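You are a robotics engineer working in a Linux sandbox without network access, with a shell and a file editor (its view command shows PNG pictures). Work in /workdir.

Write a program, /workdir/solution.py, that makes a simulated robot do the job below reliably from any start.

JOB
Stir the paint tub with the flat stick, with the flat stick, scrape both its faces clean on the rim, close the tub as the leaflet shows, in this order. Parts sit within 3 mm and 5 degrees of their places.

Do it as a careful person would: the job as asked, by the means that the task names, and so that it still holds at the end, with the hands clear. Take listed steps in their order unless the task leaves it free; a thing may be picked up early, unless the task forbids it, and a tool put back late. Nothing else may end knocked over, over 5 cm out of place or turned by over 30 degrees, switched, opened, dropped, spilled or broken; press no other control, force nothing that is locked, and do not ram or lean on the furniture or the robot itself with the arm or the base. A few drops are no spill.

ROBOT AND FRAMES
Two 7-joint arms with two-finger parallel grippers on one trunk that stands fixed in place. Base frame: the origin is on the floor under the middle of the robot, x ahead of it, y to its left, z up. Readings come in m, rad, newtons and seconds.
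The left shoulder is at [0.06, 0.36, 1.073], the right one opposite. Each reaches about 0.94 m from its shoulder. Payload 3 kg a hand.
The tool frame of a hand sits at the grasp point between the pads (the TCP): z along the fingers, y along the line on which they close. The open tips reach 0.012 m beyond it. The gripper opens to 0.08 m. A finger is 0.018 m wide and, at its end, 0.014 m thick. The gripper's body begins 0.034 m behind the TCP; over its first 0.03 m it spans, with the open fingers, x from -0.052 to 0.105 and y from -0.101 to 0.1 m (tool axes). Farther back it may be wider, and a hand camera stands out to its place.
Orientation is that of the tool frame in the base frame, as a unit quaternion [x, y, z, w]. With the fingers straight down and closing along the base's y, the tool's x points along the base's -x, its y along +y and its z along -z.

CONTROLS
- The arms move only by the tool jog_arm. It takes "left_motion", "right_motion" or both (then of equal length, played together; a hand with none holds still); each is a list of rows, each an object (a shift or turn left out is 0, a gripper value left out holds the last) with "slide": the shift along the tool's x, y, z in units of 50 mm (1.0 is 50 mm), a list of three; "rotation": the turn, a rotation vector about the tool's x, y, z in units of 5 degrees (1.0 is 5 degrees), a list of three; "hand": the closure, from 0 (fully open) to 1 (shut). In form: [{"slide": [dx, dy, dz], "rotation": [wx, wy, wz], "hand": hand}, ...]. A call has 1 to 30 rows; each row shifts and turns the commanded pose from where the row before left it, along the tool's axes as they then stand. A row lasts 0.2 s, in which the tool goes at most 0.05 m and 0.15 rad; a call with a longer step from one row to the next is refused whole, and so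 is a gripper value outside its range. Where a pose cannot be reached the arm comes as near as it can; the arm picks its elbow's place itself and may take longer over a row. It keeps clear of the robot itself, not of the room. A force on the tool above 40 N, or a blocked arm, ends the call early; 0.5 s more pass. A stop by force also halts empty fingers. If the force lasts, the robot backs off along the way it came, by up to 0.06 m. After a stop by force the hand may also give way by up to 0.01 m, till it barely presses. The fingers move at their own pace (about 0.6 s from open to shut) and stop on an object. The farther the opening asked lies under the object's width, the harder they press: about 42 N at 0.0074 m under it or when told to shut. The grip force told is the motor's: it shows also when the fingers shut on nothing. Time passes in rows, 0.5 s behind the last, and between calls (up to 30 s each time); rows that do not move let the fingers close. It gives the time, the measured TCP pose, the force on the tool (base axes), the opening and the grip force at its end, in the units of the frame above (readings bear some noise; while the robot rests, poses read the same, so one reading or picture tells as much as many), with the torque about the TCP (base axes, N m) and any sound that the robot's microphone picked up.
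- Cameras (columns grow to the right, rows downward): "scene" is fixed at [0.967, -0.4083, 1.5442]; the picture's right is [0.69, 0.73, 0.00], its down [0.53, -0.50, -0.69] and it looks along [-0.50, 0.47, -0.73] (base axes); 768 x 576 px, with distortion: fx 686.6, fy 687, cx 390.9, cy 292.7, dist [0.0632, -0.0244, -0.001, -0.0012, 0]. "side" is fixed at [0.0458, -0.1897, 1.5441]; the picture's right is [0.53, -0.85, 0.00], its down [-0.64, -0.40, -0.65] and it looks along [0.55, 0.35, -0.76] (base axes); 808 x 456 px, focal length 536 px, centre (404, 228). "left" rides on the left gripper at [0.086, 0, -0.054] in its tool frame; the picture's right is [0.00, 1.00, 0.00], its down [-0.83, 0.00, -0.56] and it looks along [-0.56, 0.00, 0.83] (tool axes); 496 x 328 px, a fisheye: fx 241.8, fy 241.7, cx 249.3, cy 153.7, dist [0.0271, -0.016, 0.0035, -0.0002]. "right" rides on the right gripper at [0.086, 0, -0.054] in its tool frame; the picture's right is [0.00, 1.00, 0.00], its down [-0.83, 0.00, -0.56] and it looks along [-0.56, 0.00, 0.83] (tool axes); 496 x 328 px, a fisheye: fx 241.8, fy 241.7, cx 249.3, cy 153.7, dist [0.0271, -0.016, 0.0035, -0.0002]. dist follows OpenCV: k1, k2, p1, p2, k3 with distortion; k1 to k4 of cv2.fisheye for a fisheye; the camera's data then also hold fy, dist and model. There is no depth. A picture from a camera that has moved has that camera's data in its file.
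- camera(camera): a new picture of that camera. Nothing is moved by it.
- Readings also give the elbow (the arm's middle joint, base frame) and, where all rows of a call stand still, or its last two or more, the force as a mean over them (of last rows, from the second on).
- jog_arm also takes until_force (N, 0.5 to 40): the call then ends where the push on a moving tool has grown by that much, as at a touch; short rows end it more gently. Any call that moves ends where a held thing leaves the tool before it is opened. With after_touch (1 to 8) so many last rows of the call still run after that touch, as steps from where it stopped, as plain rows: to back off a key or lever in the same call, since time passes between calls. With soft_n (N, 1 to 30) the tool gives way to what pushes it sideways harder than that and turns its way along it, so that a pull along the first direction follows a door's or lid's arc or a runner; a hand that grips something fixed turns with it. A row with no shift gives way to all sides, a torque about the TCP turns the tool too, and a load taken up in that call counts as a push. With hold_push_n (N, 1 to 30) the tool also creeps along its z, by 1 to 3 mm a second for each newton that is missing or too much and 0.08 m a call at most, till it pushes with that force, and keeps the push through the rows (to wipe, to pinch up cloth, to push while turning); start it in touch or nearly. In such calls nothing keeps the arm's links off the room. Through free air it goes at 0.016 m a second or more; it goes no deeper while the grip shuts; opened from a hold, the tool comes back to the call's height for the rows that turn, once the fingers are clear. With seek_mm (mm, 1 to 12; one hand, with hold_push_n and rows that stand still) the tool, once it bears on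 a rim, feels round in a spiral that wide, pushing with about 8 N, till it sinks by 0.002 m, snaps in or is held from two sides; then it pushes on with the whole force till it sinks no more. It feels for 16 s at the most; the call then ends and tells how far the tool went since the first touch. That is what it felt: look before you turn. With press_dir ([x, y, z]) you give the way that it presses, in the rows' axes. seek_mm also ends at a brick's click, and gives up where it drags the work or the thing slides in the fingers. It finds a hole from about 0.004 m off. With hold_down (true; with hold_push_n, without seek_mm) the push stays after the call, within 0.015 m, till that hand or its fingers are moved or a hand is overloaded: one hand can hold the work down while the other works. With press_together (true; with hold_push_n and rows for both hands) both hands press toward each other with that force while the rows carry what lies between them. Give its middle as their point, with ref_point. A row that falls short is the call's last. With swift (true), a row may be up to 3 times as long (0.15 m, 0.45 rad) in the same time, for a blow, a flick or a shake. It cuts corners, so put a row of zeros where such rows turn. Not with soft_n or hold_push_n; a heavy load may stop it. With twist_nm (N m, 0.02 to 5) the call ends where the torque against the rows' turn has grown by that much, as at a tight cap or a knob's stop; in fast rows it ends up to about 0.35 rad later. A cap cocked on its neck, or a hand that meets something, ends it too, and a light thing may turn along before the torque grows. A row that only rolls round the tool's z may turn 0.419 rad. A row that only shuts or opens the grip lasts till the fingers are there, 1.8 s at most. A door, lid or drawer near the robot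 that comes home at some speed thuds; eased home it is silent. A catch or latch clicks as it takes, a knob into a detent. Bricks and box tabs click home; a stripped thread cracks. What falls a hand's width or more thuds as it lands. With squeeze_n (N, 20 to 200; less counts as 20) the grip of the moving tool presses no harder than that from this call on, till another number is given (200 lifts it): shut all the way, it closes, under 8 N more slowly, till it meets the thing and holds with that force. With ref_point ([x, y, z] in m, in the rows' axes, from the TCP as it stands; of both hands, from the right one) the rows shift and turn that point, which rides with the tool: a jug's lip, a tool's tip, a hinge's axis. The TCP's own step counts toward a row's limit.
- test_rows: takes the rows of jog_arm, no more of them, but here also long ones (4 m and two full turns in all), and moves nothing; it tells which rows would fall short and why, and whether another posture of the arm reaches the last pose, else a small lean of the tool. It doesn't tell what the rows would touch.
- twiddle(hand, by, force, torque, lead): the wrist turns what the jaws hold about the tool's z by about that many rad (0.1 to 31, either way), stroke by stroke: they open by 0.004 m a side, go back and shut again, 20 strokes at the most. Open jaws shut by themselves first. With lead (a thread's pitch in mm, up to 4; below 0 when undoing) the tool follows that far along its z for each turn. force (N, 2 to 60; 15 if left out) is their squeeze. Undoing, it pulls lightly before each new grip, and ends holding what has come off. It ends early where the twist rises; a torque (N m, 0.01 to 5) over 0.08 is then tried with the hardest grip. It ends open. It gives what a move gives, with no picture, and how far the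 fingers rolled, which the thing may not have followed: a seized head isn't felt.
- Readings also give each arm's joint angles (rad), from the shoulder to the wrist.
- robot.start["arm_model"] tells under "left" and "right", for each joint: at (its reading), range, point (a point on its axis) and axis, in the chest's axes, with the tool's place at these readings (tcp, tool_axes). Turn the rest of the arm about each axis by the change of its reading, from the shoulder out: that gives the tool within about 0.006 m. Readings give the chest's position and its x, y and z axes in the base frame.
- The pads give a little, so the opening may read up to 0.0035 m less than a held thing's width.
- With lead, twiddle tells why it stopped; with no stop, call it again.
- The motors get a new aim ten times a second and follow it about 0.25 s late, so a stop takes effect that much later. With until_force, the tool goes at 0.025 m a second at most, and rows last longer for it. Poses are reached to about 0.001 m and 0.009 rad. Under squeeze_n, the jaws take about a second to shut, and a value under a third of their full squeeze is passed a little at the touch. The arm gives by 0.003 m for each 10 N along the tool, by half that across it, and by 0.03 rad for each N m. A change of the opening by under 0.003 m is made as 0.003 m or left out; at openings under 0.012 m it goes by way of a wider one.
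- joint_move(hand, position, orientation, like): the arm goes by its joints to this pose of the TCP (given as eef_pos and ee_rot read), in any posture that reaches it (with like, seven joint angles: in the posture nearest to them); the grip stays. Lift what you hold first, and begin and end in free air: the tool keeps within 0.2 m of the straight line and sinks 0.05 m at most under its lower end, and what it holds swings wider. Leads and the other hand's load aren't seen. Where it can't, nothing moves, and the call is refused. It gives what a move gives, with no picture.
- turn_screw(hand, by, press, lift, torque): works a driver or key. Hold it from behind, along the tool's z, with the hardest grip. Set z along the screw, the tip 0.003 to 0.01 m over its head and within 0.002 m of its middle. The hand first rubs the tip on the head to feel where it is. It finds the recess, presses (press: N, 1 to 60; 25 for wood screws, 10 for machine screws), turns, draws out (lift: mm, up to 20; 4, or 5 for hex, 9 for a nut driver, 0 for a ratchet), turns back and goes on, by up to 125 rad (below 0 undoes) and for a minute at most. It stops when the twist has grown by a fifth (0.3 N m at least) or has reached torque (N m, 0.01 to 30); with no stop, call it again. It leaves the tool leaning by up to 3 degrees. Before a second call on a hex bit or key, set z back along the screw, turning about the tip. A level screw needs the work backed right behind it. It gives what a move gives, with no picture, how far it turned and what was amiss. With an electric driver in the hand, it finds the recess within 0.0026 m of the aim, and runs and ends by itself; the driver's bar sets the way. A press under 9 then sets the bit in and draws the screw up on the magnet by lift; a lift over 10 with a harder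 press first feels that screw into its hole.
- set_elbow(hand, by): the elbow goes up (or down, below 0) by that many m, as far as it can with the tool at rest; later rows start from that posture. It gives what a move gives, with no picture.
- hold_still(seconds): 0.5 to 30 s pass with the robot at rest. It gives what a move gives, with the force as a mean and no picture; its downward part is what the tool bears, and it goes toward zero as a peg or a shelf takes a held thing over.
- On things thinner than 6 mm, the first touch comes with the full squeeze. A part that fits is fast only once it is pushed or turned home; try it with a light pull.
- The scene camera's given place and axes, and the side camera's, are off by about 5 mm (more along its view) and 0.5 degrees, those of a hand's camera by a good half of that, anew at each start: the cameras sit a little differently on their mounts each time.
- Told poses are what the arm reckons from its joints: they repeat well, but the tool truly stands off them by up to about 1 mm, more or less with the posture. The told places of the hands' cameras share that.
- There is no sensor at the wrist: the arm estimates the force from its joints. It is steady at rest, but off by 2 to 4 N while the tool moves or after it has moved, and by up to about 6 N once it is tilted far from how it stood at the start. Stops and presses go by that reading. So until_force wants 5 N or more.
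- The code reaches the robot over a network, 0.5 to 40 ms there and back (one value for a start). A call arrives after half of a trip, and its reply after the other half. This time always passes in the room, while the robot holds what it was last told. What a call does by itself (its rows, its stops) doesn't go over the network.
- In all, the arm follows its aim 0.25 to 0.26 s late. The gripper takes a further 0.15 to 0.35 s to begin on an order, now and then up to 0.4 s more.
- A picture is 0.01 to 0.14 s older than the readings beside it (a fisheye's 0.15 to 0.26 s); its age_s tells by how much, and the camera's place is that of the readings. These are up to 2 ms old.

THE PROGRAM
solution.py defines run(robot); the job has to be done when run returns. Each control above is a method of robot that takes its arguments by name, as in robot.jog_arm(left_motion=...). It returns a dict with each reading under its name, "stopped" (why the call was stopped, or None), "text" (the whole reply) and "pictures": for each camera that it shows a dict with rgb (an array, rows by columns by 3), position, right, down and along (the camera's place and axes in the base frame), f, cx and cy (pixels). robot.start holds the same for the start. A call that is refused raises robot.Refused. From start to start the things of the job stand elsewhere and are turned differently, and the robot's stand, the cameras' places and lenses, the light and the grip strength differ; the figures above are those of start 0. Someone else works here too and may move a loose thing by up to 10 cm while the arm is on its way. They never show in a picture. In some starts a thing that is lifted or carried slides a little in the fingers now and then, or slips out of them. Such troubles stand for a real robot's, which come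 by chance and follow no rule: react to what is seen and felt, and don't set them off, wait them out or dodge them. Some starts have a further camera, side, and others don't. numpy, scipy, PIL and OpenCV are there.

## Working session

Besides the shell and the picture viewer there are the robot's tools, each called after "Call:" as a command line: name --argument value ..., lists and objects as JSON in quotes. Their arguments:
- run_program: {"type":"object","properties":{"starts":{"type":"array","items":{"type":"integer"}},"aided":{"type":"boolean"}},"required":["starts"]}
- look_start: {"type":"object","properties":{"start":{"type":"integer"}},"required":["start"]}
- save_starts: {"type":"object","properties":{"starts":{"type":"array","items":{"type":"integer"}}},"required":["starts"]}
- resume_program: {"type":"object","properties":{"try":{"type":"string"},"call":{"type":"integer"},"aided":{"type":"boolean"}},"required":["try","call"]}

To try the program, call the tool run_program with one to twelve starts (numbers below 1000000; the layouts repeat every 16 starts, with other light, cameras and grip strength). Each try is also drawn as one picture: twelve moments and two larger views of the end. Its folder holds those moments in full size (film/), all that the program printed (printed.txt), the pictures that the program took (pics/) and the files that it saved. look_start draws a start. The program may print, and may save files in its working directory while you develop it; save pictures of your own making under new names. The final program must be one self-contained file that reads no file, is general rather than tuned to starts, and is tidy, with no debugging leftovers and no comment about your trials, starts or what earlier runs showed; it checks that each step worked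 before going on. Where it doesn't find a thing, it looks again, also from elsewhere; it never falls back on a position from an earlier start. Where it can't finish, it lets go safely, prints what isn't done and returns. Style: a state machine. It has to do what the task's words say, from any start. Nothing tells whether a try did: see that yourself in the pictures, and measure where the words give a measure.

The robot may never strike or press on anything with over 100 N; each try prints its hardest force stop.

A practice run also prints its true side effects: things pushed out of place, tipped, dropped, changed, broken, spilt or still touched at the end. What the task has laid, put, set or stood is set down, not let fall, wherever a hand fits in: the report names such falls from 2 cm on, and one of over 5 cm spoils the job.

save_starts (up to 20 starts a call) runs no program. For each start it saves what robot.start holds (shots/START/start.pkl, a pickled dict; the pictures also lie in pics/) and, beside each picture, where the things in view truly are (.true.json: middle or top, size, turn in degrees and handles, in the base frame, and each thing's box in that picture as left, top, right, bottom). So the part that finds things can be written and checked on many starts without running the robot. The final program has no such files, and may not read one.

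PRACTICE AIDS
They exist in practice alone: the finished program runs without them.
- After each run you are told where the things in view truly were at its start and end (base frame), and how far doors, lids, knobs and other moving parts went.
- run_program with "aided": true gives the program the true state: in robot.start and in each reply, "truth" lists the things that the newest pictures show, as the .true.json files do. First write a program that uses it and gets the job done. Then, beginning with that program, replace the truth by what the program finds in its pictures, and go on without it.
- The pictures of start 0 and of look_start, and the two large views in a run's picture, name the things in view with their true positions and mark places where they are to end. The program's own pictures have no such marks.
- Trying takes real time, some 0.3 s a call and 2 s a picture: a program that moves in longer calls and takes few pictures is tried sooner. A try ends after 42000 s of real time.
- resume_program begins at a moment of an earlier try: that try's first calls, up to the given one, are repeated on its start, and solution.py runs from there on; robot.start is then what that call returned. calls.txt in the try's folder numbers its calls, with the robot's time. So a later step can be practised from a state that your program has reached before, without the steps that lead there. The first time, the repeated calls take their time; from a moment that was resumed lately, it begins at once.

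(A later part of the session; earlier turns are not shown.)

```bash
cd /workdir; cat src/70_plan.py
```

```text
# ---------------------------------------------------------------- choosing grasps and ways

Part = namedtuple("Part", "grip width support seat entry clicks skew")
# grip: height of the grasp over the part's foot; width: across it; support: what it goes onto; seat: height of the foot over the tub's
# floor once fitted; entry: how far over the seat the part can first touch; skew: how far the jaws may stand
# askew to fetch it, lying, out of a tight spot. In the order of the leaflet.
PARTS = {
    "lid": Part(0.027, 0.035, "tub", 0.072, 0.009, True, 0.0),
    "ring": Part(0.0132, 0.048, "lid", 0.0825, 0.031, False, 0.0),
    "sieve": Part(0.034, 0.03, "lid", 0.091, 0.023, False, 20 * DEG),
    "spout": Part(0.0135, 0.041, "lid", 0.101, 0.013, True, 31 * DEG),
    "cap": Part(0.0145, 0.017, "spout", 0.137, 0.016, True, 90 * DEG),
}
JAW_ROOM = 0.014
BACK = pose([0, 0, -0.05])
LIFT = 0.07 * Z
STICK_GRIP, STICK_LAST_GRIP, STICK_OPENING = 0.172, 0.196, 0.036
STIR_RADIUS, STIR_CLEARANCE = 0.026, 0.01
SCRAPE_LEAN, SCRAPE_RADIUS, LONG_STROKE, SHORT_STROKE = 42 * DEG, 0.049, 0.09, 0.052
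SWINGS = np.arange(-240, 241, 20) * DEG

Take = namedtuple("Take", "cost hand grasp opening posture")


def part_of(name):
    return PARTS[kind_of(name)]


def square_grasp(name, lean):
    """The tool, in the part's frame, when it holds the part by its sides at this lean from its axis."""
    return frame(part_of(name).grip * Z, -Z, Y) @ spin(np.multiply.outer(lean, Y))


def rate_grasps(hand, name, places, G, opening, bias):
    """A Take for each pair of a place of the part and a tool pose, which is raised till the fingers clear the table."""
    opening = np.broadcast_to(opening, len(G))
    rise = np.maximum(0.0015 - hand.world.gap_to_table(place_balls(G, finger_balls(opening))), 0)
    up = Z - G[:, :3, 1] * G[:, 2:3, 1]
    G = shifted(G, up * (rise / np.maximum(up[:, 2], 0.1))[:, None])
    local = inv(places) @ G
    palm = place_balls(local, HAND_BALLS)
    fits = (distance_to(name, pose(), palm[..., :3]) - palm[..., 3]).min(1) > 0.004
    sound = np.flatnonzero(fits & (rise < 0.009) & (G[:, 2, 2] < -0.5) & (np.abs(G[:, 2, 1]) < 0.45))
    bias = bias + 4 * np.abs(G[:, 2, 1])
    cost, q = np.full(len(G), np.inf), np.zeros((len(G), 7))
    if len(sound):
        ways = np.stack([G @ BACK, G, shifted(G, LIFT)], 1)[sound]
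        touching = hand.world.stack if places[..., 2, 3].min() > TABLE + TUB_HEIGHT / 2 else ()
        cost[sound], q[sound] = hand.rate(ways, opening[sound], touching, bias=bias[sound])
    return [Take(c, hand, *rest) for c, *rest in zip(cost, local, opening, q)]


def cheapest(takes):
    return min((take for take in takes if take and np.isfinite(take.cost)), key=lambda take: take.cost, default=None)


def turned(P, step):
    """The pose P turned all round the vertical through its origin."""
    return np.array([pose(P[:3, 3], rot(Z * a * DEG) @ P[:3, :3]) for a in range(0, 360, step)])


def seat_of(world, name):
    part = part_of(name)
    return pose([*world.things[part.support][:2, 3], world.things["tub"][2, 3] + part.seat])


def plan_placing(hand, name, places, in_hand, touching=()):
    """For each place: the cost and the posture for bringing the held part there and leaving it."""
    T = places @ inv(in_hand)
    ways = np.stack([shifted(T, LIFT), shifted(T, 0.002 * Z), T @ BACK], 1)
    return hand.rate(ways, part_of(name).width + JAW_ROOM, touching)


def plan_fitting(hand, name, in_hand):
    """Cost, pose of the part and posture for bringing the held part to its seat."""
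    places = turned(seat_of(hand.world, name), 15)
    cost, q = plan_placing(hand, name, places, in_hand, hand.world.stack)
    best = cost.argmin()
    return cost[best], places[best], q[best]


def plan_direct(hands, name, places):
    """For each place of the part: the best grasp from which it can be fitted, or None."""
    tilt = angle(places[0][:3, 2], Z)
    leans = [a for a in np.arange(-90, 91, 10) * DEG if abs(abs(a) - tilt) < 61 * DEG]
    options = [[] for _ in places]
    for hand in hands:
        after = {a: plan_fitting(hand, name, inv(square_grasp(name, a)))[0] + 0.8 * a ** 2 for a in leans}
        grid = [(i, a, turn) for i in range(len(places)) for a in leans if np.isfinite(after[a])
                for turn in np.arange(0, 360, 15) * DEG]
        if grid:
            index, lean, turn = map(np.array, zip(*grid))
            G = places[index] @ spin(np.outer(turn, Z)) @ square_grasp(name, lean)
            bias = np.array([after[a] for a in lean])
            for i, take in zip(index, rate_grasps(hand, name, places[index], G, part_of(name).width + JAW_ROOM, bias)):
                options[i].append(take)
    return [cheapest(found) for found in options]


def loose_takes(hands, name, P):
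    """Grasps, square or askew, that are good enough to carry the part to another place on the table."""
    part = part_of(name)
    yaw, roll, lean, along = (a.ravel() for a in np.meshgrid(
        np.arange(0, 360, 10) * DEG, np.arange(-24, 25, 8) * DEG, np.arange(-50, 51, 10) * DEG, [-0.004, 0, 0.004]))
    R = (rot(np.outer(yaw + yaw_of(P), Z)) @ frame(0 * Z, -Z, Y)[:3, :3]
         @ rot(np.outer(roll, X)) @ rot(np.outer(lean, Y)))
    skew = np.arcsin(np.minimum(np.abs(R[:, :, 1] @ P[:3, 2]), 1))
    keep = skew <= part.skew + 1e-3
    G = pose(P[:3, 3] + np.outer(part.grip + along, P[:3, 2]), R)[keep]
    opening = part.width + JAW_ROOM + 0.006 * np.sin(skew[keep]) + 0.004 * np.sin(2 * skew[keep])
    bias = 1.5 * np.sin(2 * skew[keep]) + 0.4 * lean[keep] ** 2 + 40 * np.abs(along[keep])
    takes = [take for hand in hands for take in rate_grasps(hand, name, P, G, opening, bias)]
    return sorted((take for take in takes if np.isfinite(take.cost)), key=lambda take: take.cost)


def free_spots(world):
    """Roomy places on the table; whatever lies between two things that stood on it is on it too."""
    spots = np.unique(np.round([a + s * (b - a) for a, b in itertools.combinations(world.footholds, 2)
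                                for s in np.linspace(0, 1, 7)], 2), axis=0)
    room = np.minimum(world.gap_to_things(np.array([[[x, y, TABLE + 0.03, 0.0]] for x, y in spots])), 0.1)
    chosen = []
    for k in np.argsort(0.25 * np.maximum(spots[:, 0] - 0.6, 0) - room):
        if room[k] > 0.04 and len(chosen) < 6 and all(norm(spots[k] - spot) > 0.07 for spot in chosen):
            chosen.append(spots[k])
    return chosen


def handy_places(world, hands, name, P):
    """Places on the table from which the part, now lying as at P, can be taken and fitted; with their costs."""
    tilt, height = RESTS[kind_of(name)][0] if P[2, 2] < 0.9 else (0.0, 0.0)
    places = [Q for x, y in free_spots(world) for Q in turned(pose([x, y, TABLE + height], rot(Y * tilt)), 30)]
    takes = plan_direct(hands, name, np.array(places)) if places else []
    return sorted([(take.cost, Q) for take, Q in zip(takes, places) if take], key=lambda item: item[0])[:30]


def plan_laying(hand, name, in_hand, handy):
    """Cost, pose of the part and posture for laying the held part down at one of the handy places."""
    if not handy:
        return np.inf, None, None
    after, places = map(np.array, zip(*handy))
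    cost, q = plan_placing(hand, name, places, in_hand)
    best = (cost + after).argmin()
    return cost[best] + after[best], places[best], q[best]


def plan_take(world, hands, name, P):
    """The best grasp of a part, and handy places for it if it has to be laid down and taken anew."""
    direct = plan_direct(hands, name, P[None])[0]
    if direct and direct.cost < 3:
        return direct, None
    handy, staged = handy_places(world, hands, name, P), None
    for take in loose_takes(hands, name, P)[:60]:
        if staged is None or take.cost + 2 < staged.cost:
            laying = plan_laying(take.hand, name, inv(take.grasp), handy)[0]
            staged = cheapest([staged, take._replace(cost=take.cost + laying + 1.5)])
    best = cheapest([direct, staged])
    if best is None:
        raise Trouble(f"no hand can take the {name} where it lies")
    return best, (handy if best is staged else None)


def upright(point, yaw):
    return pose(point, rot(Z * yaw))


def out_of_vessel(world, S):
    """Poses of the stick from where it leans at S up the middle of its vessel and clear of the rim."""
    vessel = min(VESSELS, key=lambda name: norm((world.things[name] - S)[:2, 3]))
    floor = world.things[vessel][:3, 3]
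    raised = upright([*floor[:2], S[2, 3] + 0.02], yaw_of(S))
    return [S, shifted(between(S, raised, 0.15), 0.002 * Z), raised, upright([*floor[:2], TABLE + 0.118], yaw_of(S))]


def over_tub(world, yaw, height=0.112):
    return upright(world.things["tub"][:3, 3] + height * Z, yaw)


def swing(A, B, yaws):
    """Upright poses from A to B while the stick turns from the first yaw to the second."""
    return [upright(A[:3, 3] + s * (B[:3, 3] - A[:3, 3]), yaws[0] + s * (yaws[1] - yaws[0]))
            for s in np.linspace(0, 1, 6)[1:]]


def stir_circle(world, yaw, count):
    middle = over_tub(world, yaw, STIR_CLEARANCE)
    return [shifted(middle, STIR_RADIUS * heading(2 * math.pi * k / count)) for k in range(count)]


def stroke(world, yaw, face, length):
    """Poses of the stick for one scrape: into the tub, near the rim, against it, drawn up past its tip, and away."""
    R = rot(Z * yaw) @ rot(-X * face * SCRAPE_LEAN)
    outward = face * heading(yaw + math.pi / 2)
    rim = world.things["tub"][:3, 3] + TUB_HEIGHT * Z

    def on_rim(radius, above_tip):
        return pose(rim + radius * outward - above_tip * R[:, 2], R)

    return [on_rim(0.012, 0.01), on_rim(SCRAPE_RADIUS - 0.011, length), on_rim(SCRAPE_RADIUS, length),
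            on_rim(SCRAPE_RADIUS, -0.006), shifted(on_rim(0.02, -0.006), 0.015 * Z)]


def stick_work(world, face):
    """The chief poses, for each yaw of the stick, of stirring (face 0) or of scraping a face (1, -1)."""
    return lambda yaw: [over_tub(world, yaw),
                        *(stroke(world, yaw, face, LONG_STROKE)[1:4] if face else stir_circle(world, yaw, 4))]


def plan_swing(hand, in_hand, lead, posture, work, turns=SWINGS):
    """The cost of the easiest of these turns of the stick between the poses in lead and the work, and its yaw then."""
    start = yaw_of(lead[-1])
    ways = np.array([[*lead, *swing(lead[-1], work(yaw)[0], (start, yaw)), *work(yaw)[1:]] for yaw in start + turns])
    cost = hand.rate(ways @ inv(in_hand), 0.002, start=posture)[0] + 0.1 * np.abs(turns)
    return cost.min(), start + turns[cost.argmin()]


def plan_stick(world, hands, S):
    """The best grasp of the stick's top by its faces, with all the work that follows in mind."""
    lead, best = out_of_vessel(world, S), None
    for lean in np.array([0, 15, 30, 45, 60]) * DEG:
        local = np.array([frame(STICK_GRIP * Z, -Z, side * Y) @ spin(Y * way) for side in (1, -1)
                          for way in {lean, -lean}])
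        ways = np.array([[S @ g @ BACK, *(np.array(lead) @ g)] for g in local])
        for hand in hands:
            for cost, q, g in zip(*hand.rate(ways, STICK_OPENING), local):
                for face in (1, -1, 0):
                    if np.isfinite(cost):
                        cost += plan_swing(hand, inv(g), lead, q, stick_work(world, face))[0] / 2
                best = cheapest([best, Take(cost + 0.8 * lean ** 2, hand, g, STICK_OPENING, q)])
        if best and best.cost < 0.6 + 0.8 * (lean + 15 * DEG) ** 2:
            break
    if best is None:
        raise Trouble("no hand can work the stick from where it stands")
    return best
```

```bash
cd /workdir; cat src/80_job.py
```

```text
# ---------------------------------------------------------------- the job

STIR, SCRAPE, PUT_BACK = "stir the paint", "scrape the stick", "put the stick back"
STIR_TURNS = 14
# The long strokes dip the stick's tip again, so short ones follow.
STROKES = [(face, length) for length in (LONG_STROKE, SHORT_STROKE, SHORT_STROKE) for face in (1, -1)]
TRIES_A_STEP = 8


class Job:
    """The state machine. Each state is a method that gives the next state, or None at the end."""

    def __init__(self, robot):
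        self.world = World()
        readings = dict(robot.start)
        self.hands = [Hand(robot, side, self.world, readings) for side in ("left", "right")]
        self.hands[0].other, self.hands[1].other = self.hands[::-1]
        self.sight = Sight(self.world, self.hands)
        self.todo = [STIR, SCRAPE, PUT_BACK, *PARTS]
        self.surveyed = False
        self.hand = self.hands[0]
        self.strokes = []
        self.handy = self.taken_from = self.stick_in_glass = None
        self.missing = False
        self.tries = 0

    def run(self):
        state = self.survey
        while state:
            try:
                state = state()
            except Trouble as trouble:
                print(f"Trying again: {trouble}.")
                self.tries += 1
                self.missing |= isinstance(trouble, Missing)
                state = self.recover if self.tries < TRIES_A_STEP else self.give_up

    def done(self):
        self.todo.pop(0)
        self.tries = 0
        return self.decide

    # -- states: choosing

    def survey(self):
        for hand in self.hands:
            hand.park()
        self.todo[self.todo.index("ring")] = self.sight.survey()
        self.surveyed = True
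        return self.take_stick

    def decide(self):
        if not self.surveyed:
            return self.survey
        if not self.todo:
            return self.finish
        if not self.hand.load:
            return self.review
        if self.missing:
            return self.find_vessels
        if self.hand.load == "stick":
            return {STIR: self.stir, SCRAPE: self.scrape, PUT_BACK: self.put_stick_back}[self.todo[0]]
        return self.lay_part if self.handy else self.fit_part

    def review(self):
        lost = self.sight.review()
        self.missing = False
        if self.todo[0] == PUT_BACK and "stick" not in lost and self.stick_is_in_glass():
            self.done()
        return self.take_stick if self.todo[0] in (STIR, SCRAPE, PUT_BACK) else self.take_part

    def find_vessels(self):
        aim, posture = self.hand.aim, self.hand.joints
        self.sight.review(VESSELS)
        self.missing = False
        self.hand.travel(aim, posture)
        return self.decide

    # -- states: the stick

    def take_stick(self):
        self.sight.inspect_stick()
        S = self.world.things["stick"]
        with self.world.supposing("stick", None):
            take = plan_stick(self.world, self.hands, S)
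        self.grasp("stick", take, 0.002)
        S = self.hand.held
        self.stick_in_glass = self.stick_in_glass or (S, self.world.things["glass"][:3, 3])
        self.strokes = list(STROKES)
        self.carry(*out_of_vessel(self.world, S)[1:], step=0.012)
        return self.decide

    def stir(self):
        self.show_stick()
        if self.grip_height() > min(STICK_GRIP + 0.011 + 0.004 * self.tries, STICK_LAST_GRIP):
            return self.grip_anew
        yaw = self.swing_stick(stick_work(self.world, 0))
        self.sight.find_again(self.hand, "tub")
        middle, circle = over_tub(self.world, yaw, STIR_CLEARANCE), stir_circle(self.world, yaw, 14)
        if self.hand.feel(middle @ inv(self.hand.in_hand), 8, 0.005):
            raise Missing("the stick met something on its way into the paint")
        self.carry(*circle * STIR_TURNS, middle, step=0.03)
        self.carry(over_tub(self.world, yaw), step=0.012)
        if pale_share(self.world, self.hand.look()) > 0.02:
            raise Trouble("the paint is not even yet")
        return self.done()

    def scrape(self):
        if not self.strokes:
            return self.check_stick
        face, length = self.strokes[0]
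        self.show_stick()
        if self.grip_height() > STICK_LAST_GRIP:
            return self.grip_anew
        yaw = self.swing_stick(stick_work(self.world, face))
        self.sight.find_again(self.hand, "tub")
        inside, near, against, past, away = stroke(self.world, yaw, face, length)
        self.carry(inside, step=0.012)
        if self.hand.feel(near @ inv(self.hand.in_hand), 10, 0.005):
            raise Missing("the stick met something on its way into the tub")
        self.carry(against, past, away, step=0.006)
        self.strokes.pop(0)
        self.carry(over_tub(self.world, yaw))
        return self.scrape

    def check_stick(self):
        if any(wet_share(self.show_stick((face,)), self.hand.held) > 0.2 for face in (1, -1)):
            self.strokes = list(STROKES)
            raise Trouble("the stick is not clean yet")
        return self.done()

    def grip_anew(self):
        self.stand_stick_in_glass()
        self.tries += 1
        return self.decide

    def put_stick_back(self):
        self.stand_stick_in_glass()
        return self.review

    # -- states: the parts

    def take_part(self):
        name = self.todo[0]
        self.sight.inspect_part(name)
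        P = self.world.things[name]
        with self.world.supposing(name, None):
            take, self.handy = plan_take(self.world, self.hands, name, P)
        self.grasp(name, take, part_of(name).width)
        self.hand.glide(shifted(self.hand.pose, LIFT), step=0.015)
        return self.decide

    def lay_part(self):
        hand, name = self.hand, self.hand.load
        self.sight.check_part(hand)
        cost, place, posture = plan_laying(hand, name, hand.in_hand, self.handy)
        if not np.isfinite(cost):
            raise Trouble(f"no place to lay the {name} down")
        hand.travel(shifted(place @ inv(hand.in_hand), LIFT), posture)
        self.carry(shifted(place, 0.025 * Z), step=0.015)
        hand.feel(shifted(place @ inv(hand.in_hand), -0.002 * Z), 5, 0.002)
        self.release(hand.grip + JAW_ROOM)
        self.handy = None
        self.tries += 1
        return self.decide if self.tries < TRIES_A_STEP else self.give_up

    def fit_part(self):
        hand, name = self.hand, self.hand.load
        self.sight.check_part(hand)
        cost, seat, posture = plan_fitting(hand, name, hand.in_hand)
        if np.isfinite(cost):
            hand.travel(shifted(seat @ inv(hand.in_hand), LIFT), posture)
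            seat = self.line_up(seat)
            hand.clicked = False
            if self.lower(seat) and (not part_of(name).clicks or self.press()):
                return self.leave_part
        self.handy = handy_places(self.world, self.hands, name, self.taken_from)
        raise Trouble(f"the {name} does not go home from this grasp")

    def leave_part(self):
        hand, name = self.hand, self.hand.load
        seat = seat_of(self.world, name)
        self.release(hand.grip + JAW_ROOM)
        if not self.sight.sits(hand, name, seat):
            raise Trouble(f"the {name} does not sit in its place")
        self.world.things[name] = seat
        self.world.stack.append(name)
        return self.done()

    # -- states: trouble and the end

    def recover(self):
        hand = self.hand
        if hand.load and not hand.holds():
            hand.load = self.handy = None
        self.retreat()
        return self.decide

    def finish(self):
        for hand in self.hands:
            hand.park()
        print("The paint is stirred, the stick is scraped and the tub is closed.")

    def give_up(self):
        print("Not done:", ", ".join(f"fit the {step}" if kind_of(step) in PARTS else step for step in self.todo))
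        for move in (self.retreat, self.put_away, self.set_down, *(hand.park for hand in self.hands)):
            with contextlib.suppress(Trouble):
                move()

    # -- shared moves

    def carry(self, *places, step=0.025):
        """Moves the held thing through these poses."""
        self.hand.glide(*(np.array(places) @ inv(self.hand.in_hand)), step=step)

    def grasp(self, name, take, width):
        hand = self.hand = take.hand
        hand.other.park()
        hand.jaws(take.opening)
        hand.travel(self.world.things[name] @ take.grasp @ BACK, take.posture)
        for standoff in (pose([0, 0, -0.025]), pose()):
            self.sight.find_again(hand, name)
            G = self.world.things[name] @ take.grasp
            if hand.feel(G @ standoff, 8, 0.005):
                raise Trouble(f"the {hand.side} hand met something on its way to the {name}")
        hand.settle(G)
        hand.jaws(0)
        if not 0.4 * width < hand.width < width + 0.012:
            hand.jaws(take.opening)
            raise Trouble(f"the {hand.side} hand did not get the {name}")
        hand.load, hand.grip, hand.opening, hand.in_hand = name, hand.width, hand.width, inv(take.grasp)
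        self.taken_from = self.world.things.pop(name)

    def release(self, opening):
        hand = self.hand
        self.world.things[hand.load] = self.hand.held
        hand.load = None
        hand.jaws(opening)
        hand.glide(hand.aim @ BACK, step=0.012)

    def retreat(self):
        """Gets the working hand clear of things, as far as the arm can, and the other hand out of its way."""
        hand = self.hand
        for each in self.hands:
            each.aim = each.pose
        if hand.load:
            clear = TABLE + (0.118 if hand.load == "stick" else 0.16)
            hand.send([shifted(hand.pose, max(clear - self.hand.held[2, 3], 0) * Z)], 0.012)
            hand.other.park()
        elif self.world.gap(place_balls(hand.pose, finger_balls(hand.width))) < 0.06:
            hand.jaws(min(max(hand.opening, hand.width + JAW_ROOM), OPEN))
            hand.send([hand.pose @ BACK], 0.012)
            hand.call("hold_still", seconds=3)

    def put_away(self):
        """Brings what the hand holds to the glass, or to a free spot on the table, turned as it is."""
        hand = self.hand
        if hand.load == "stick":
            self.stand_stick_in_glass()
        elif hand.load:
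            spots = np.array([[*spot, TABLE + 0.1] for spot in free_spots(self.world)]).reshape(-1, 3)
            hand.go(pose(spots, hand.pose[:3, :3]))

    def set_down(self):
        hand = self.hand
        if hand.load:
            hand.feel(shifted(hand.pose, (TABLE - hand.pose[2, 3]) * Z), 6, 0.005)
            self.release(hand.grip + JAW_ROOM)

    def grip_height(self):
        return inv(self.hand.in_hand)[2, 3]

    def stick_is_in_glass(self):
        S, G = self.world.things["stick"], self.world.things["glass"]
        return norm((S - G)[:2, 3]) < 0.025 and S[2, 2] > 0.9

    def swing_stick(self, work, turns=SWINGS):
        """Brings the stick, upright, to where the work begins, by the easiest of the turns. Gives its yaw."""
        now = self.hand.held
        cost, yaw = plan_swing(self.hand, self.hand.in_hand, [now], self.hand.joints, work, turns)
        if not np.isfinite(cost):
            raise Trouble("the stick cannot be worked from this grasp")
        self.carry(*swing(now, work(yaw)[0], (yaw_of(now), yaw)))
        return yaw

    def show_stick(self, faces=(1, -1)):
        """Turns the stick over the tub till the other hand sees one of these faces. Gives the picture."""
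        views = self.sight.watch_stick(self.hand, faces)
        for _ in range(3):
            if views:
                return views[0]
            now = self.hand.held
            toward = unit((self.hand.other.arm.shoulder - now[:3, 3]) * (X + Y))
            facing = np.max([face * heading(yaw_of(now) + SWINGS + math.pi / 2) @ toward for face in faces], 0)
            self.swing_stick(lambda yaw: [over_tub(self.world, yaw, 0.14)], SWINGS[(facing > 0.5) & (np.abs(SWINGS) > 0.5)])
            views = self.sight.watch_stick(self.hand, faces)
        raise Trouble("the other hand gets no view of the stick")

    def stand_stick_in_glass(self):
        hand, (S, glass) = self.hand, self.stick_in_glass

        def way_in():
            return out_of_vessel(self.world, shifted(S, self.world.things["glass"][:3, 3] - glass))[::-1]

        self.swing_stick(lambda yaw: way_in(), yaw_of(S) - yaw_of(hand.held) + np.array([-2, 0, 2]) * math.pi)
        self.sight.watch_stick(hand)
        self.sight.find_again(hand, "glass")
        way = way_in()
        self.carry(way[0], step=0.012)
        if hand.feel(way[1] @ inv(hand.in_hand), 7, 0.005):
            raise Missing("the stick met something on its way into the glass")
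        hand.feel(way[2] @ inv(hand.in_hand), 7, 0.005)
        self.release(STICK_OPENING)

    def line_up(self, seat):
        """Brings the held part to just over its seat, looking at both on the way. Gives the seat as found."""
        hand, part, seen = self.hand, part_of(self.hand.load), False
        for _ in range(4):
            seen |= self.sight.find_seat(hand, part.support)
            seat = pose(seat_of(self.world, hand.load)[:3, 3], seat[:3, :3])
            hover = shifted(seat, (part.entry + 0.006) * Z)
            error = apart(hand.held, hover)[0]
            self.carry(hover, step=0.012)
            hand.settle(hover @ inv(hand.in_hand))
            if error < 0.001:
                break
        if not seen:
            raise Missing(f"the {part.support} is not where it was")
        return seat

    def lower(self, seat):
        """Lets the held part down, feeling for the way in where it comes to rest too high. Tells whether it went in."""
        hand, part = self.hand, part_of(self.hand.load)

        def height():
            return hand.held[2, 3] - seat[2, 3]

        if not hand.feel(shifted(hand.aim, -(height() + 0.007) * Z), 8, 0.003):
            raise Missing(f"the {part.support} is not under the {hand.load}")
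        if height() > 0.003 and not hand.clicked:
            hand.jog([{}] * 5, hold_push_n=8, seek_mm=4, press_dir=(hand.aim[:3, :3].T @ -Z).tolist())
            hand.aim = hand.pose
            hand.feel(shifted(hand.aim, -(height() + 0.003) * Z), 8, 0.003)
        return hand.clicked or height() < min(part.entry - 0.005, 0.01)

    def press(self):
        """Pushes the held part straight down, harder and harder, till it clicks. Tells whether it did."""
        hand = self.hand
        unloaded = hand.read("force")[2]
        for _ in range(14):
            if hand.clicked or hand.read("force")[2] - unloaded > 32:
                break
            if hand.send([shifted(hand.aim, -0.002 * Z)], 0.001)["stopped"]:
                break
        hand.send([shifted(hand.pose, -0.001 * Z)], 0.004)
        return hand.clicked


def run(robot):
    Job(robot).run()
```

```bash
cd /workdir; cat dev/mk.sh dev/log.py dev/quick.py dev/cal.py dev/lg.sh dev/ed.py dev/rp.py dev/rec.py /tmp/v.py; ls -la runs/025_start54 runs/023_start48; nproc; free -g
```

```text
#!/bin/bash
cd /workdir; (cat src/*.py; sed -n '1,/^def absorb/p' dev/aid.py | head -n -1; cat dev/log.py "$@") > solution.py; python -c "import ast;ast.parse(open('/workdir/solution.py').read())"

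import pickle as _pickle, traceback as _tb, time as _t, sys as _sys
REC=[]; _LOG=[]; _TRUTH={}; _JOB=[]; _print=print; _T0=_t.time()
def log(*a): _LOG.append(' '.join(map(str,a)))
def print(*a): _print(*a); log('PRINT',*a)
def _note(rep):
    for t in rep.get('truth',()):
        if t['name']=='leaflet':
            if t['centre'][0]<0.9: _TRUTH['leaflet']=true_pose(t)
        elif t['name'] in NAMES: _TRUTH[{'ring':'purple ring'}.get(NAMES[t['name']],NAMES[t['name']])]=true_pose(t)
def _err(n,P):
    if n not in _TRUTH or P is None: return ''
    T=_TRUTH[n]; a=angle(P[:3,2],T[:3,2])/DEG
    return 'err %s %.1fdeg'%(np.round((middle_of(n,P)-middle_of(n,T))*1000,1),a)
def _wrap(name):
    f=getattr(Job,name)
    def g(self,*a,**k):
        _JOB[:]=[self]; log('>',name,self.todo[:1],'t',self.hand.readings['time_s'],'real %.0f'%(_t.time()-_T0)); return f(self,*a,**k)
    setattr(Job,name,g)
for _n in ('survey','review','take_stick','stir','scrape','check_stick','find_vessels','leave_part','grip_anew','put_stick_back','take_part','lay_part','fit_part','recover','finish','give_up'): _wrap(_n)
_grasp=Job.grasp
def _g(self,name,take,width):
    G=self.world.things[name]@take.grasp
    log('   take',take.hand.side,'cost %.2f'%take.cost,'lean',round(math.atan2(take.grasp[2,0],-take.grasp[2,2])/DEG),'skew',round(math.asin(min(1,abs(take.grasp[2,1])))/DEG),'roll',round(math.asin(G[2,1])/DEG),'staged' if self.handy else '')
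    _grasp(self,name,take,width); log('   width',self.hand.width,'grip',self.hand.read('grasp_force'))
Job.grasp=_g
_call=Hand.call
def _c(self,control,**a):
    r=_call(self,control,**a)
    extra=[x for x in r['text'].split('\n') if x and not x.startswith(('left_','right_','time_s','chest','left joints','right joints'))]
    if r['stopped'] or extra: log('      %s t %.1f'%(self.side[0],r['time_s']),self.pose[:3,3],'F',self.read('force'),'w',self.width,str(r['stopped'])[:50] if r['stopped'] else '',[e[:160] for e in extra if not (r['stopped'] and r['stopped'] in e)] or '')
    return r
Hand.call=_c
def _look(self):
    rep=self.robot.camera(camera=self.side); _note(rep); pic=dict(rep['pictures'][self.side]); v=View(pic,self)
    f=_sys._getframe(1); chain=[]
    while f and len(chain)<12: chain.append(f.f_code.co_name); f=f.f_back
    tag=next((c for c in chain if c in('overview','inspect_stick','inspect_part','find_again','watch_stick','stir','sits','survey')),None) or ('find_seat' if 'find_seat' in chain else chain[0])
    pic['png']=cv2.imencode('.png',pic.pop('rgb')[:,:,::-1])[1].tobytes(); J=_JOB[0]; v.index=len(REC)
    REC.append(dict(tag=tag+' '+str(J.todo[0] if J.todo else ''),side=self.side,pic=pic,tool=self.pose,width=self.width,load=J.hand.load,in_hand=J.hand.in_hand,holder=J.hand.pose,truth=dict(_TRUTH),things=dict(self.world.things),errors={h.side:h.camera_error for h in J.hands},time=self.readings['time_s']))
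    return v
Hand.look=_look
def _ix(views): return '#%d-%d'%(views[0].index,views[-1].index) if len(views)>1 else '#%d'%views[0].index if views else '#'
_fit=fit
def fit(world,views,name,*a,**k):
    P,s=_fit(world,views,name,*a,**k); log('      fit',_ix(views),name,'%.2f'%s,np.round(P[:3,3],4),_err(name,P)); return P,s
_so=Sight.settle_on
def _s(self,views,name,T,*a,**k):
    P,s=_so(self,views,name,T,*a,**k); log('      settle',_ix(views),name,'%.2f'%s,'moved',np.round((middle_of(name,P)-middle_of(name,T))*1000,1),'%.1fdeg'%(angle(P[:3,2],T[:3,2])/DEG),_err(name,P)); return P,s
Sight.settle_on=_s
def _spy(name):
    f=globals()[name]
    def g(*a,**k):
        r=f(*a,**k); log('      '+name,'%.3f'%r); return r
    globals()[name]=g
for _n in ('pale_share','wet_share','hollowness'): _spy(_n)
_ws=Sight.watch_stick
def _w(self,hand,*a):
    r=_ws(self,hand,*a); G=inv(hand.in_hand); log('      stick grip',np.round(G[:3,3]*1000,1),'lean %.1f'%(math.atan2(G[2,0],-G[2,2])/DEG),'' if r else 'NO VIEW'); return r
Sight.watch_stick=_w
_cp=Sight.check_part
def _k(self,hand):
    T=hand.in_hand; v=_cp(self,hand); P=hand.pose@T; log('      held #%d was %.2f'%(v.index,match(self.world,[v],hand.load,P[None])[0]),_err(hand.load,P),'CHANGED %s %.0fdeg'%(np.round((hand.in_hand-T)[:3,3]*1000,1),apart(T,hand.in_hand)[1]/DEG) if hand.in_hand is not T else ''); return v
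Sight.check_part=_k
_run=run
def run(robot):
    try: _run(robot)
    except Exception: print(_tb.format_exc())
    finally:
        _pickle.dump(REC,open('rec.pkl','wb')); open('log.txt','w').write('\n'.join(_LOG)+'\n')
STIR_TURNS=1; STROKES=STROKES[:2]
_ps=pale_share
def pale_share(*a): _ps(*a); return 0
_wsh=wet_share
def wet_share(*a): _wsh(*a); return 0
def _cal(self):
    _JOB[:]=[self]
    for hand in self.hands: hand.park()
    self.sight.survey()
    for hand in self.hands:
        name=min(RING_COLOURS,key=lambda n:-self.world.gap_to_things(np.array([[[*self.world.things[n][:2,3],0.9,0]]]),skip=(n,))[0])
        for yaw in (0,90,180,270):
            if hand.go(np.array([frame(self.world.things[name][:3,3]+0.035*Z,-Z,heading((yaw+d)*DEG)) for d in (-20,0,20)])):
                hand.look(); REC[-1]['tag']='close '+name
Job.run=_cal
#!/bin/bash
# lg.sh run start from-pattern count
f=$(ls -d /workdir/runs/*$1_start$2 | tail -1)/log.txt
awk -v p="$3" 'index($0,p){on=1} on' $f | sed -E 's/ +/ /g; s/\[ /[/g; s/ \]/]/g; s/stopped in row ([0-9]+) \([a-z]+ hand\):/stop\1/; s/ real [0-9]+//; s/ 0\.0deg//g' | cut -c1-${5:-170} | head -${4:-60}
def sub(p,a,b,c=1):
    p='/workdir/src/'+[f for f in __import__('os').listdir('/workdir/src') if f.startswith(str(p))][0]
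    s=open(p).read(); assert s.count(a)>=1,(p,a); open(p,'w').write(s.replace(a,b) if c==0 else s.replace(a,b,c))
def block(p,start,end,new):
    p='/workdir/src/'+[f for f in __import__('os').listdir('/workdir/src') if f.startswith(str(p))][0]
    s=open(p).read(); i=s.index(start); j=s.index(end,i+len(start)) if end else len(s); open(p,'w').write(s[:i]+new+s[j:])
exec(open('/workdir/dev/rec.py').read())
def replay(start,run=None):
    R=load(start,run); nominal=None
    for k,r in enumerate(R):
        n=r['load']
        if n and n in r['things'] and r['tag'].startswith('find_again') and n!='stick': nominal=(n,inv(r['tool'])@r['things'][n])
        r['nominal']=nominal[1] if nominal and nominal[0]==n else r['in_hand']
        h=FH(r['side']); h.pose=r['tool']; h.width=r['width']; h.camera_error=r['errors'][r['side']]
        if n and norm(r['holder']-r['tool'])>0.01: h.other=type('O',(),dict(load=n,pose=r['holder'],width=0.002,held=r['holder']@r['nominal']))()
        elif n: h.load=n; h.in_hand=r['nominal']; h.held=r['tool']@r['nominal']
        r['v']=View(r['pic'],h); r['k']=k; r['h']=h
        r['w']=World(); r['w'].things={a:b for a,b in r['things'].items() if a!=n}; r['w'].level=TABLE
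    return R
def e3(n,P,T): return '%s %.1f'%(np.round((middle_of(n,P)-middle_of(n,T))*1000,1),angle(P[:3,2],T[:3,2])/DEG)
exec(open('/workdir/dev/common.py').read())
def load(start,run=None):
    d=sorted(x for x in glob.glob(f'/workdir/runs/{"*" if run is None else "%03d"%run}_start{start}') if os.path.exists(x+'/rec.pkl'))[-1]; R=pickle.load(open(d+'/rec.pkl','rb'))
    for r in R: r['pic']['rgb']=cv2.imdecode(np.frombuffer(r['pic']['png'],np.uint8),1)[:,:,::-1]
    return R
def sheet(ims,labels,cols=4,scale=1.0,out='/workdir/my/m.png'):
    ims=[cv2.resize(np.ascontiguousarray(i),None,fx=scale,fy=scale,interpolation=cv2.INTER_CUBIC if scale>1 else cv2.INTER_AREA) for i in ims]
    h=max(i.shape[0] for i in ims); w=max(i.shape[1] for i in ims); rows=(len(ims)+cols-1)//cols
    M=np.zeros((rows*h,cols*w,3),np.uint8)
    for k,(im,l) in enumerate(zip(ims,labels)):
        cv2.putText(im,str(l),(4,14),0,0.45,(0,255,0),1); M[k//cols*h:k//cols*h+im.shape[0],k%cols*w:k%cols*w+im.shape[1]]=im
    cv2.imwrite(out,M)
def show(rs,cols=4,scale=1.0): sheet([r['pic']['rgb'][:,:,::-1].copy() for r in rs],[r['tag'] for r in rs],cols,scale)
def tagged(R,*tags): return [r for r in R if r['tag'].startswith(tags)]
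class FH:
    def __init__(s,side): s.side=side; s.camera_error=pose(); s.load=None; s.other=s if 0 else type('O',(),dict(load=None))()
def views_of(R):
    H={k:FH(k) for k in('left','right')}
    for r in R:
        h=H[r['side']]; h.pose=r['tool']; h.width=r['width']; r['v']=View(r['pic'],h)
    return H
def draw(w,v,poses,k=2,centre=None,size=None,out=400,mask=False):
    if centre is None: M=np.array([[1/k,0,-.5+.5/k],[0,1/k,-.5+.5/k]]); shape=(496*k,328*k)
    else:
        u=v.project(centre); s=size/norm(centre-v.eye)*242; M=np.array([[2*s/out,0,u[0]-s],[0,2*s/out,u[1]-s]]); shape=(out,out)
    im=cv2.warpAffine(bgr(v),M,shape,flags=cv2.INTER_CUBIC|cv2.WARP_INVERSE_MAP)
    if centre is not None: im=(255*(im/max(np.percentile(im,98),1)).clip(0,1)**0.8).astype(np.uint8)
    for n,T in poses.items():
        p,t,seen=(a[0] for a in outline(n,T[None],v.eye,size_of(n)/(10 if centre is not None else 6))); vis=w.in_sight(v,p,n)
        for q,a,b in zip((v.project(p)-M[:,2])/M[0,0],seen,vis):
            if a and np.abs(q).max()<5000: cv2.circle(im,(int(q[0]*16),int(q[1]*16)),16,(0,255,0) if b else (0,0,255),-1,cv2.LINE_AA,4)
    return im
def resting_give(name,T): return resting(name,0.01,0.3)
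def calibrated(s,run=None):
    R=load(s,run); H=views_of(R); rs=tagged(R,'high','tub')[:12]; vs=[r['v'] for r in rs]
    w=World(); w.things=dict(rs[-1]['truth'])
    P={k:v for k,v in w.things.items() if k not in('tub','leaflet')}
    for _ in range(2): P=refine(w,vs,P,{k:resting_give(k,v) for k,v in P.items()},cameras=list(H.values()))
    return R,H,w,vs
def hr_map(views,T,hs,rs,side,w=None,name=None):
    M=np.zeros((len(hs),len(rs))); N=M.copy()
    for v in views:
        e=apply(inv(T),v.eye[None])[0]; a0=math.atan2(e[1],e[0])
        a=a0+side
        out=heading(a); p=rs[None,:,None,None]*out+hs[:,None,None,None]*Z; t=np.broadcast_to(np.cross(Z,out),p.shape)
        p=p@T[:3,:3].T+T[:3,3]; t=t@T[:3,:3].T
        ac,al=v.pixel_steps(p,t); g=np.linalg.norm(v.sample(v.tone,p+0.6*ac)-v.sample(v.tone,p-0.6*ac),axis=-1); ok=v.shows(p)
        M+=(np.minimum(g,0.3)*ok).sum(-1); N+=ok.sum(-1)
    return M/np.maximum(N,1)
exec(open('/workdir/dev/rp.py').read())
import sys
s,run=int(sys.argv[1]),int(sys.argv[2]); ks=eval(sys.argv[3]); size=float(sys.argv[4]) if len(sys.argv)>4 else None
R=replay(s,run); ims=[]
for k in ks:
    r=R[k]; P=dict(r['things']); 
    if r['load']: P[r['load']]=r['holder']@r['in_hand']
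    c=None
    if size: c=middle_of(r['load'],P[r['load']]) if r['load'] else middle_of(sys.argv[5],P.get(sys.argv[5],r['truth'][sys.argv[5]]))
    ims.append(draw(r['w'],r['v'],P if len(sys.argv)<7 else {},k=1,centre=c,size=size,out=330))
sheet(ims,[f'{k} {R[k]["tag"]}' for k in ks],3 if not size else 4)
runs/023_start48:
total 28440
drwxr-xr-x  2 agent agent     4096 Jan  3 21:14 .
drwxr-xr-x 60 agent agent     4096 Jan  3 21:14 ..
-rw-r--r--  1 agent agent     9144 Jan  1  1970 calls.txt
-rw-r--r--  1 agent agent  1378739 Jan  1  1970 film.png
-rw-r--r--  1 agent agent    16434 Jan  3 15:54 log.txt
-rw-r--r--  1 agent agent      617 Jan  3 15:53 printed.txt
-rw-r--r--  1 agent agent 27602823 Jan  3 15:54 rec.pkl
-rw-r--r--  1 agent agent    92970 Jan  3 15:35 solution.py

runs/025_start54:
total 5984
drwxr-xr-x  2 agent agent    4096 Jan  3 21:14 .
drwxr-xr-x 60 agent agent    4096 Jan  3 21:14 ..
-rw-r--r--  1 agent agent    1177 Jan  1  1970 calls.txt
-rw-r--r--  1 agent agent 1232788 Jan  1  1970 film.png
-rw-r--r--  1 agent agent    1108 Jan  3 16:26 log.txt
-rw-r--r--  1 agent agent       0 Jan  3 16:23 printed.txt
-rw-r--r--  1 agent agent 4783991 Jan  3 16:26 rec.pkl
-rw-r--r--  1 agent agent   93323 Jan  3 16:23 solution.py
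2
               total        used        free      shared  buff/cache   available
Mem:               3           0           3           0           0           3
Swap:              0           0           0
```

```bash
cd /workdir; dev/lg.sh 023 48 "> check_stick" 50; cat runs/023_start48/calls.txt | sed -n '1,400p' | cut -c1-110 | awk 'NR>=95 && NR<=135'; cat dev/common.py; cat dev/aid.py | head -40
```

```text
> check_stick ['scrape the stick'] t 172.1
 stick grip [-0.7 0. 172.] lean 0.6 NO VIEW
 fit #23 stick 0.79 [0.563 0.018 0.8864] err [0.8 -0.9 -0.6] 0.2deg
 stick grip [1.3 0. 172.] lean 0.6 
 wet_share 0.360
 stick grip [1.3 0. 172.] lean 0.6 NO VIEW
PRINT Trying again: no clear way for the right arm.
> recover ['scrape the stick'] t 193.3
PRINT Trying again: no clear way for the right arm.
> recover ['scrape the stick'] t 194.9
PRINT Trying again: no clear way for the right arm.
> recover ['scrape the stick'] t 196.5
PRINT Trying again: no clear way for the right arm.
> recover ['scrape the stick'] t 198.1
PRINT Trying again: no clear way for the right arm.
> recover ['scrape the stick'] t 199.7
> scrape ['scrape the stick'] t 204.9
> check_stick ['scrape the stick'] t 204.9
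 fit #25 stick 0.68 [0.5612 0.0189 0.8732] err [-0.3 0.1 -13.8] 0.5deg
 stick grip [0.1 0. 182.8] lean 0.3 
 wet_share 0.309
PRINT Trying again: no clear way for the right arm.
> recover ['scrape the stick'] t 221.9
> scrape ['scrape the stick'] t 229.7
> check_stick ['scrape the stick'] t 229.7
 fit #27 stick 0.63 [0.5615 0.019 0.8679] err [0.1 0.7 -19.1] 0.3deg
 stick grip [1. 0. 188.1] lean 0.3 
 wet_share 0.240
 fit #28 stick 0.61 [0.5607 0.0173 0.8674] err [-0.3 -0.1 -19.6] 0.3deg
 stick grip [1. 0. 188.1] lean 0.9 
 wet_share 0.000
> put_stick_back ['put the stick back'] t 253.9
 fit #29 stick 0.60 [0.6873 0.0718 0.8587] err [1.4 -0. -18.3] 0.1deg
 stick grip [-0.4 0. 188.1] lean 1.1 
 settle #30 glass 0.53 moved [-0.2 -0.5 0.] err [1.2 -0.9 0.]
> review ['put the stick back'] t 276.4
 fit #31-33 tub 0.51 [0.5603 0.0188 0.746] err [1.3 1.8 0.]
 fit #31-33 glass 0.47 [0.6845 0.0722 0.74] err [-0.5 0.2 0.]
 fit #31-36 stick 0.72 [0.6843 0.0563 0.7521] err [1.7 1.4 -0.] 0.1deg
> take_part ['lid'] t 294.2
 fit #37-38 lid 0.57 [0.4159 -0.0963 0.74] err [-0.1 -1.3 0.5]
 take right cost 0.00 lean 0 skew 0 roll 0 
 settle #39 lid 0.73 moved [-0.4 0.4 0.] err [-0.5 -0.9 0.5]
 settle #40 lid 0.67 moved [0.4 0.2 0.] err [-0.1 -0.7 0.5]
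 width 0.0354 grip 31.4
> fit_part ['lid'] t 316.9
 settle #41 lid 0.39 moved [-0.2 -0.5 0.] err [-0.3 -0.4 0.] 0.2deg
 fit #41 lid 0.46 [0.4145 -0.0966 0.8099] err [-0.5 -0.6 0.4] 0.2deg
 held #41 was 0.31 err [-0. 0.2 0.] 0.2deg 
 settle #42 lid 0.45 moved [0.2 -0.5 -0.] err [-0.4 -0.4 -1.] 0.1deg
95 193.3 s joint_move
96 193.3 s camera
97 194.9 s jog_arm
98 196.5 s jog_arm
99 198.1 s jog_arm
100 199.7 s jog_arm
101 201.2 s jog_arm
102 203.3 s joint_move
103 204.9 s joint_move
104 207.6 s joint_move
105 210.2 s joint_move
106 210.2 s camera
107 212.9 s joint_move
108 215.4 s joint_move
109 218.2 s joint_move
110 220.1 s joint_move
111 221.9 s joint_move
112 221.9 s camera
113 223.6 s jog_arm
114 225.6 s joint_move
115 227.0 s joint_move
116 228.8 s joint_move
117 229.7 s joint_move
118 232.4 s joint_move
119 234.9 s joint_move
120 235.0 s camera
121 237.6 s joint_move
122 240.2 s joint_move
123 243.2 s joint_move
124 244.7 s joint_move
125 244.8 s camera
126 247.2 s joint_move
127 248.8 s joint_move
128 251.6 s joint_move
129 253.9 s joint_move
130 258.5 s jog_arm
131 260.5 s joint_move
132 262.5 s joint_move
133 262.5 s camera
134 264.5 s joint_move
135 266.5 s joint_move
import sys,pickle,glob,json,os,time
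for f in sorted(glob.glob('/workdir/src/[0-9]*.py')): exec(compile(open(f).read(),f,'exec'))
def start(i): return pickle.load(open(f'/workdir/shots/{i}/start.pkl','rb'))
def true(i):
    d={}
    for f in glob.glob(f'/workdir/shots/{i}/pics/*.true.json'):
        for t in json.load(open(f))['things']: d[t['name']]=t
    return d
def loadpic(f):
    j=json.load(open(f[:-4]+'.json')); j['rgb']=cv2.imread(f)[:,:,::-1]; return j
def bgr(v): return np.ascontiguousarray(np.clip(v.rgb[:,:,::-1],0,255)).astype(np.uint8)
np.set_printoptions(precision=4,suppress=True,linewidth=200)
np.set_printoptions(precision=4,suppress=True,linewidth=200)
NAMES={'flat stick':'stick','paint tub':'tub','purple ring':'ring','sieve':'sieve','tub lid':'lid','spout':'spout','spout cap':'cap','yellow ring':'yellow ring','green ring':'green ring','drip glass':'glass'}
def true_pose(t):
    c=np.array(t['centre']); yaw=t['yaw']*DEG; tilt=t['tilt']*DEG
    if t['name']=='flat stick':
        u=-heading(yaw)*math.cos(tilt)+Z*math.sin(tilt)
        return frame(c-0.1*u,u,-heading(yaw))
    if t['name']=='leaflet':
        R=rot(Z*yaw); return pose(np.array([c[0],c[1],TABLE])-R[:,1]*0.0965,R)
    u=heading(yaw)*math.sin(tilt)+Z*math.cos(tilt)
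    return levelled(frame(c-u*t['size'][2]/2,u))
def absorb(world,rep):
    for t in rep['truth']:
        if t['name']=='leaflet':
            if t['centre'][0]<0.9: world.things['leaflet']=true_pose(t)
        elif t['name'] in NAMES: world.things[NAMES[t['name']]]=true_pose(t)
def setup(robot):
    w=World(); rd=dict(robot.start)
    if 'arm_model' not in robot.start: robot.start['arm_model']=ARM_MODEL
    L=Hand(robot,'left',w,rd); R=Hand(robot,'right',w,rd); L.other=R; R.other=L
    absorb(w,robot.start)
    return w,L,R
def st(h,tag=''):
    l=h.readings; k=h.side
    print(tag,'t',l['time_s'],'p',h.pose[:3,3],'F',l[k+'_force'],'M',l[k+'_moment'],'w',h.width,'g',l[k+'_grasp_force'],'stop',l['stopped'], [x for x in l['text'].split('\n') if not x.startswith(('left_','right_','time_s','chest','left joints','right joints'))])
def tr(robot,*names,cam='scene'):
    rep=robot.camera(camera=cam)
    for t in rep['truth']:
        if NAMES.get(t['name']) in names: print('     TRUE',t['name'],t['centre'],t['yaw'],t['tilt'],t['foot_top_z'])
    return rep
MOUNT=frame([0.086,0,-0.054],np.array([-0.56,0,0.83]),np.array([-0.83,0,-0.56]))
def observe(h,target,dist,az,el):
    d=heading(az*DEG)*math.cos(el*DEG)+Z*math.sin(el*DEG)
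    best=None
    for roll in (0,180,90,-90):
        C=frame(np.array(target)+d*dist,-d,Z)@spin(Z*roll*DEG); T=C@inv(MOUNT)
        if h.world.gap(place_balls(T,np.vstack([HAND_BALLS,finger_balls(h.opening)])))<0.015: continue
        q,room=h.follow(T[None,None])
        if room[0]>0:
            h.travel(T,q[0]); return h.look()
```

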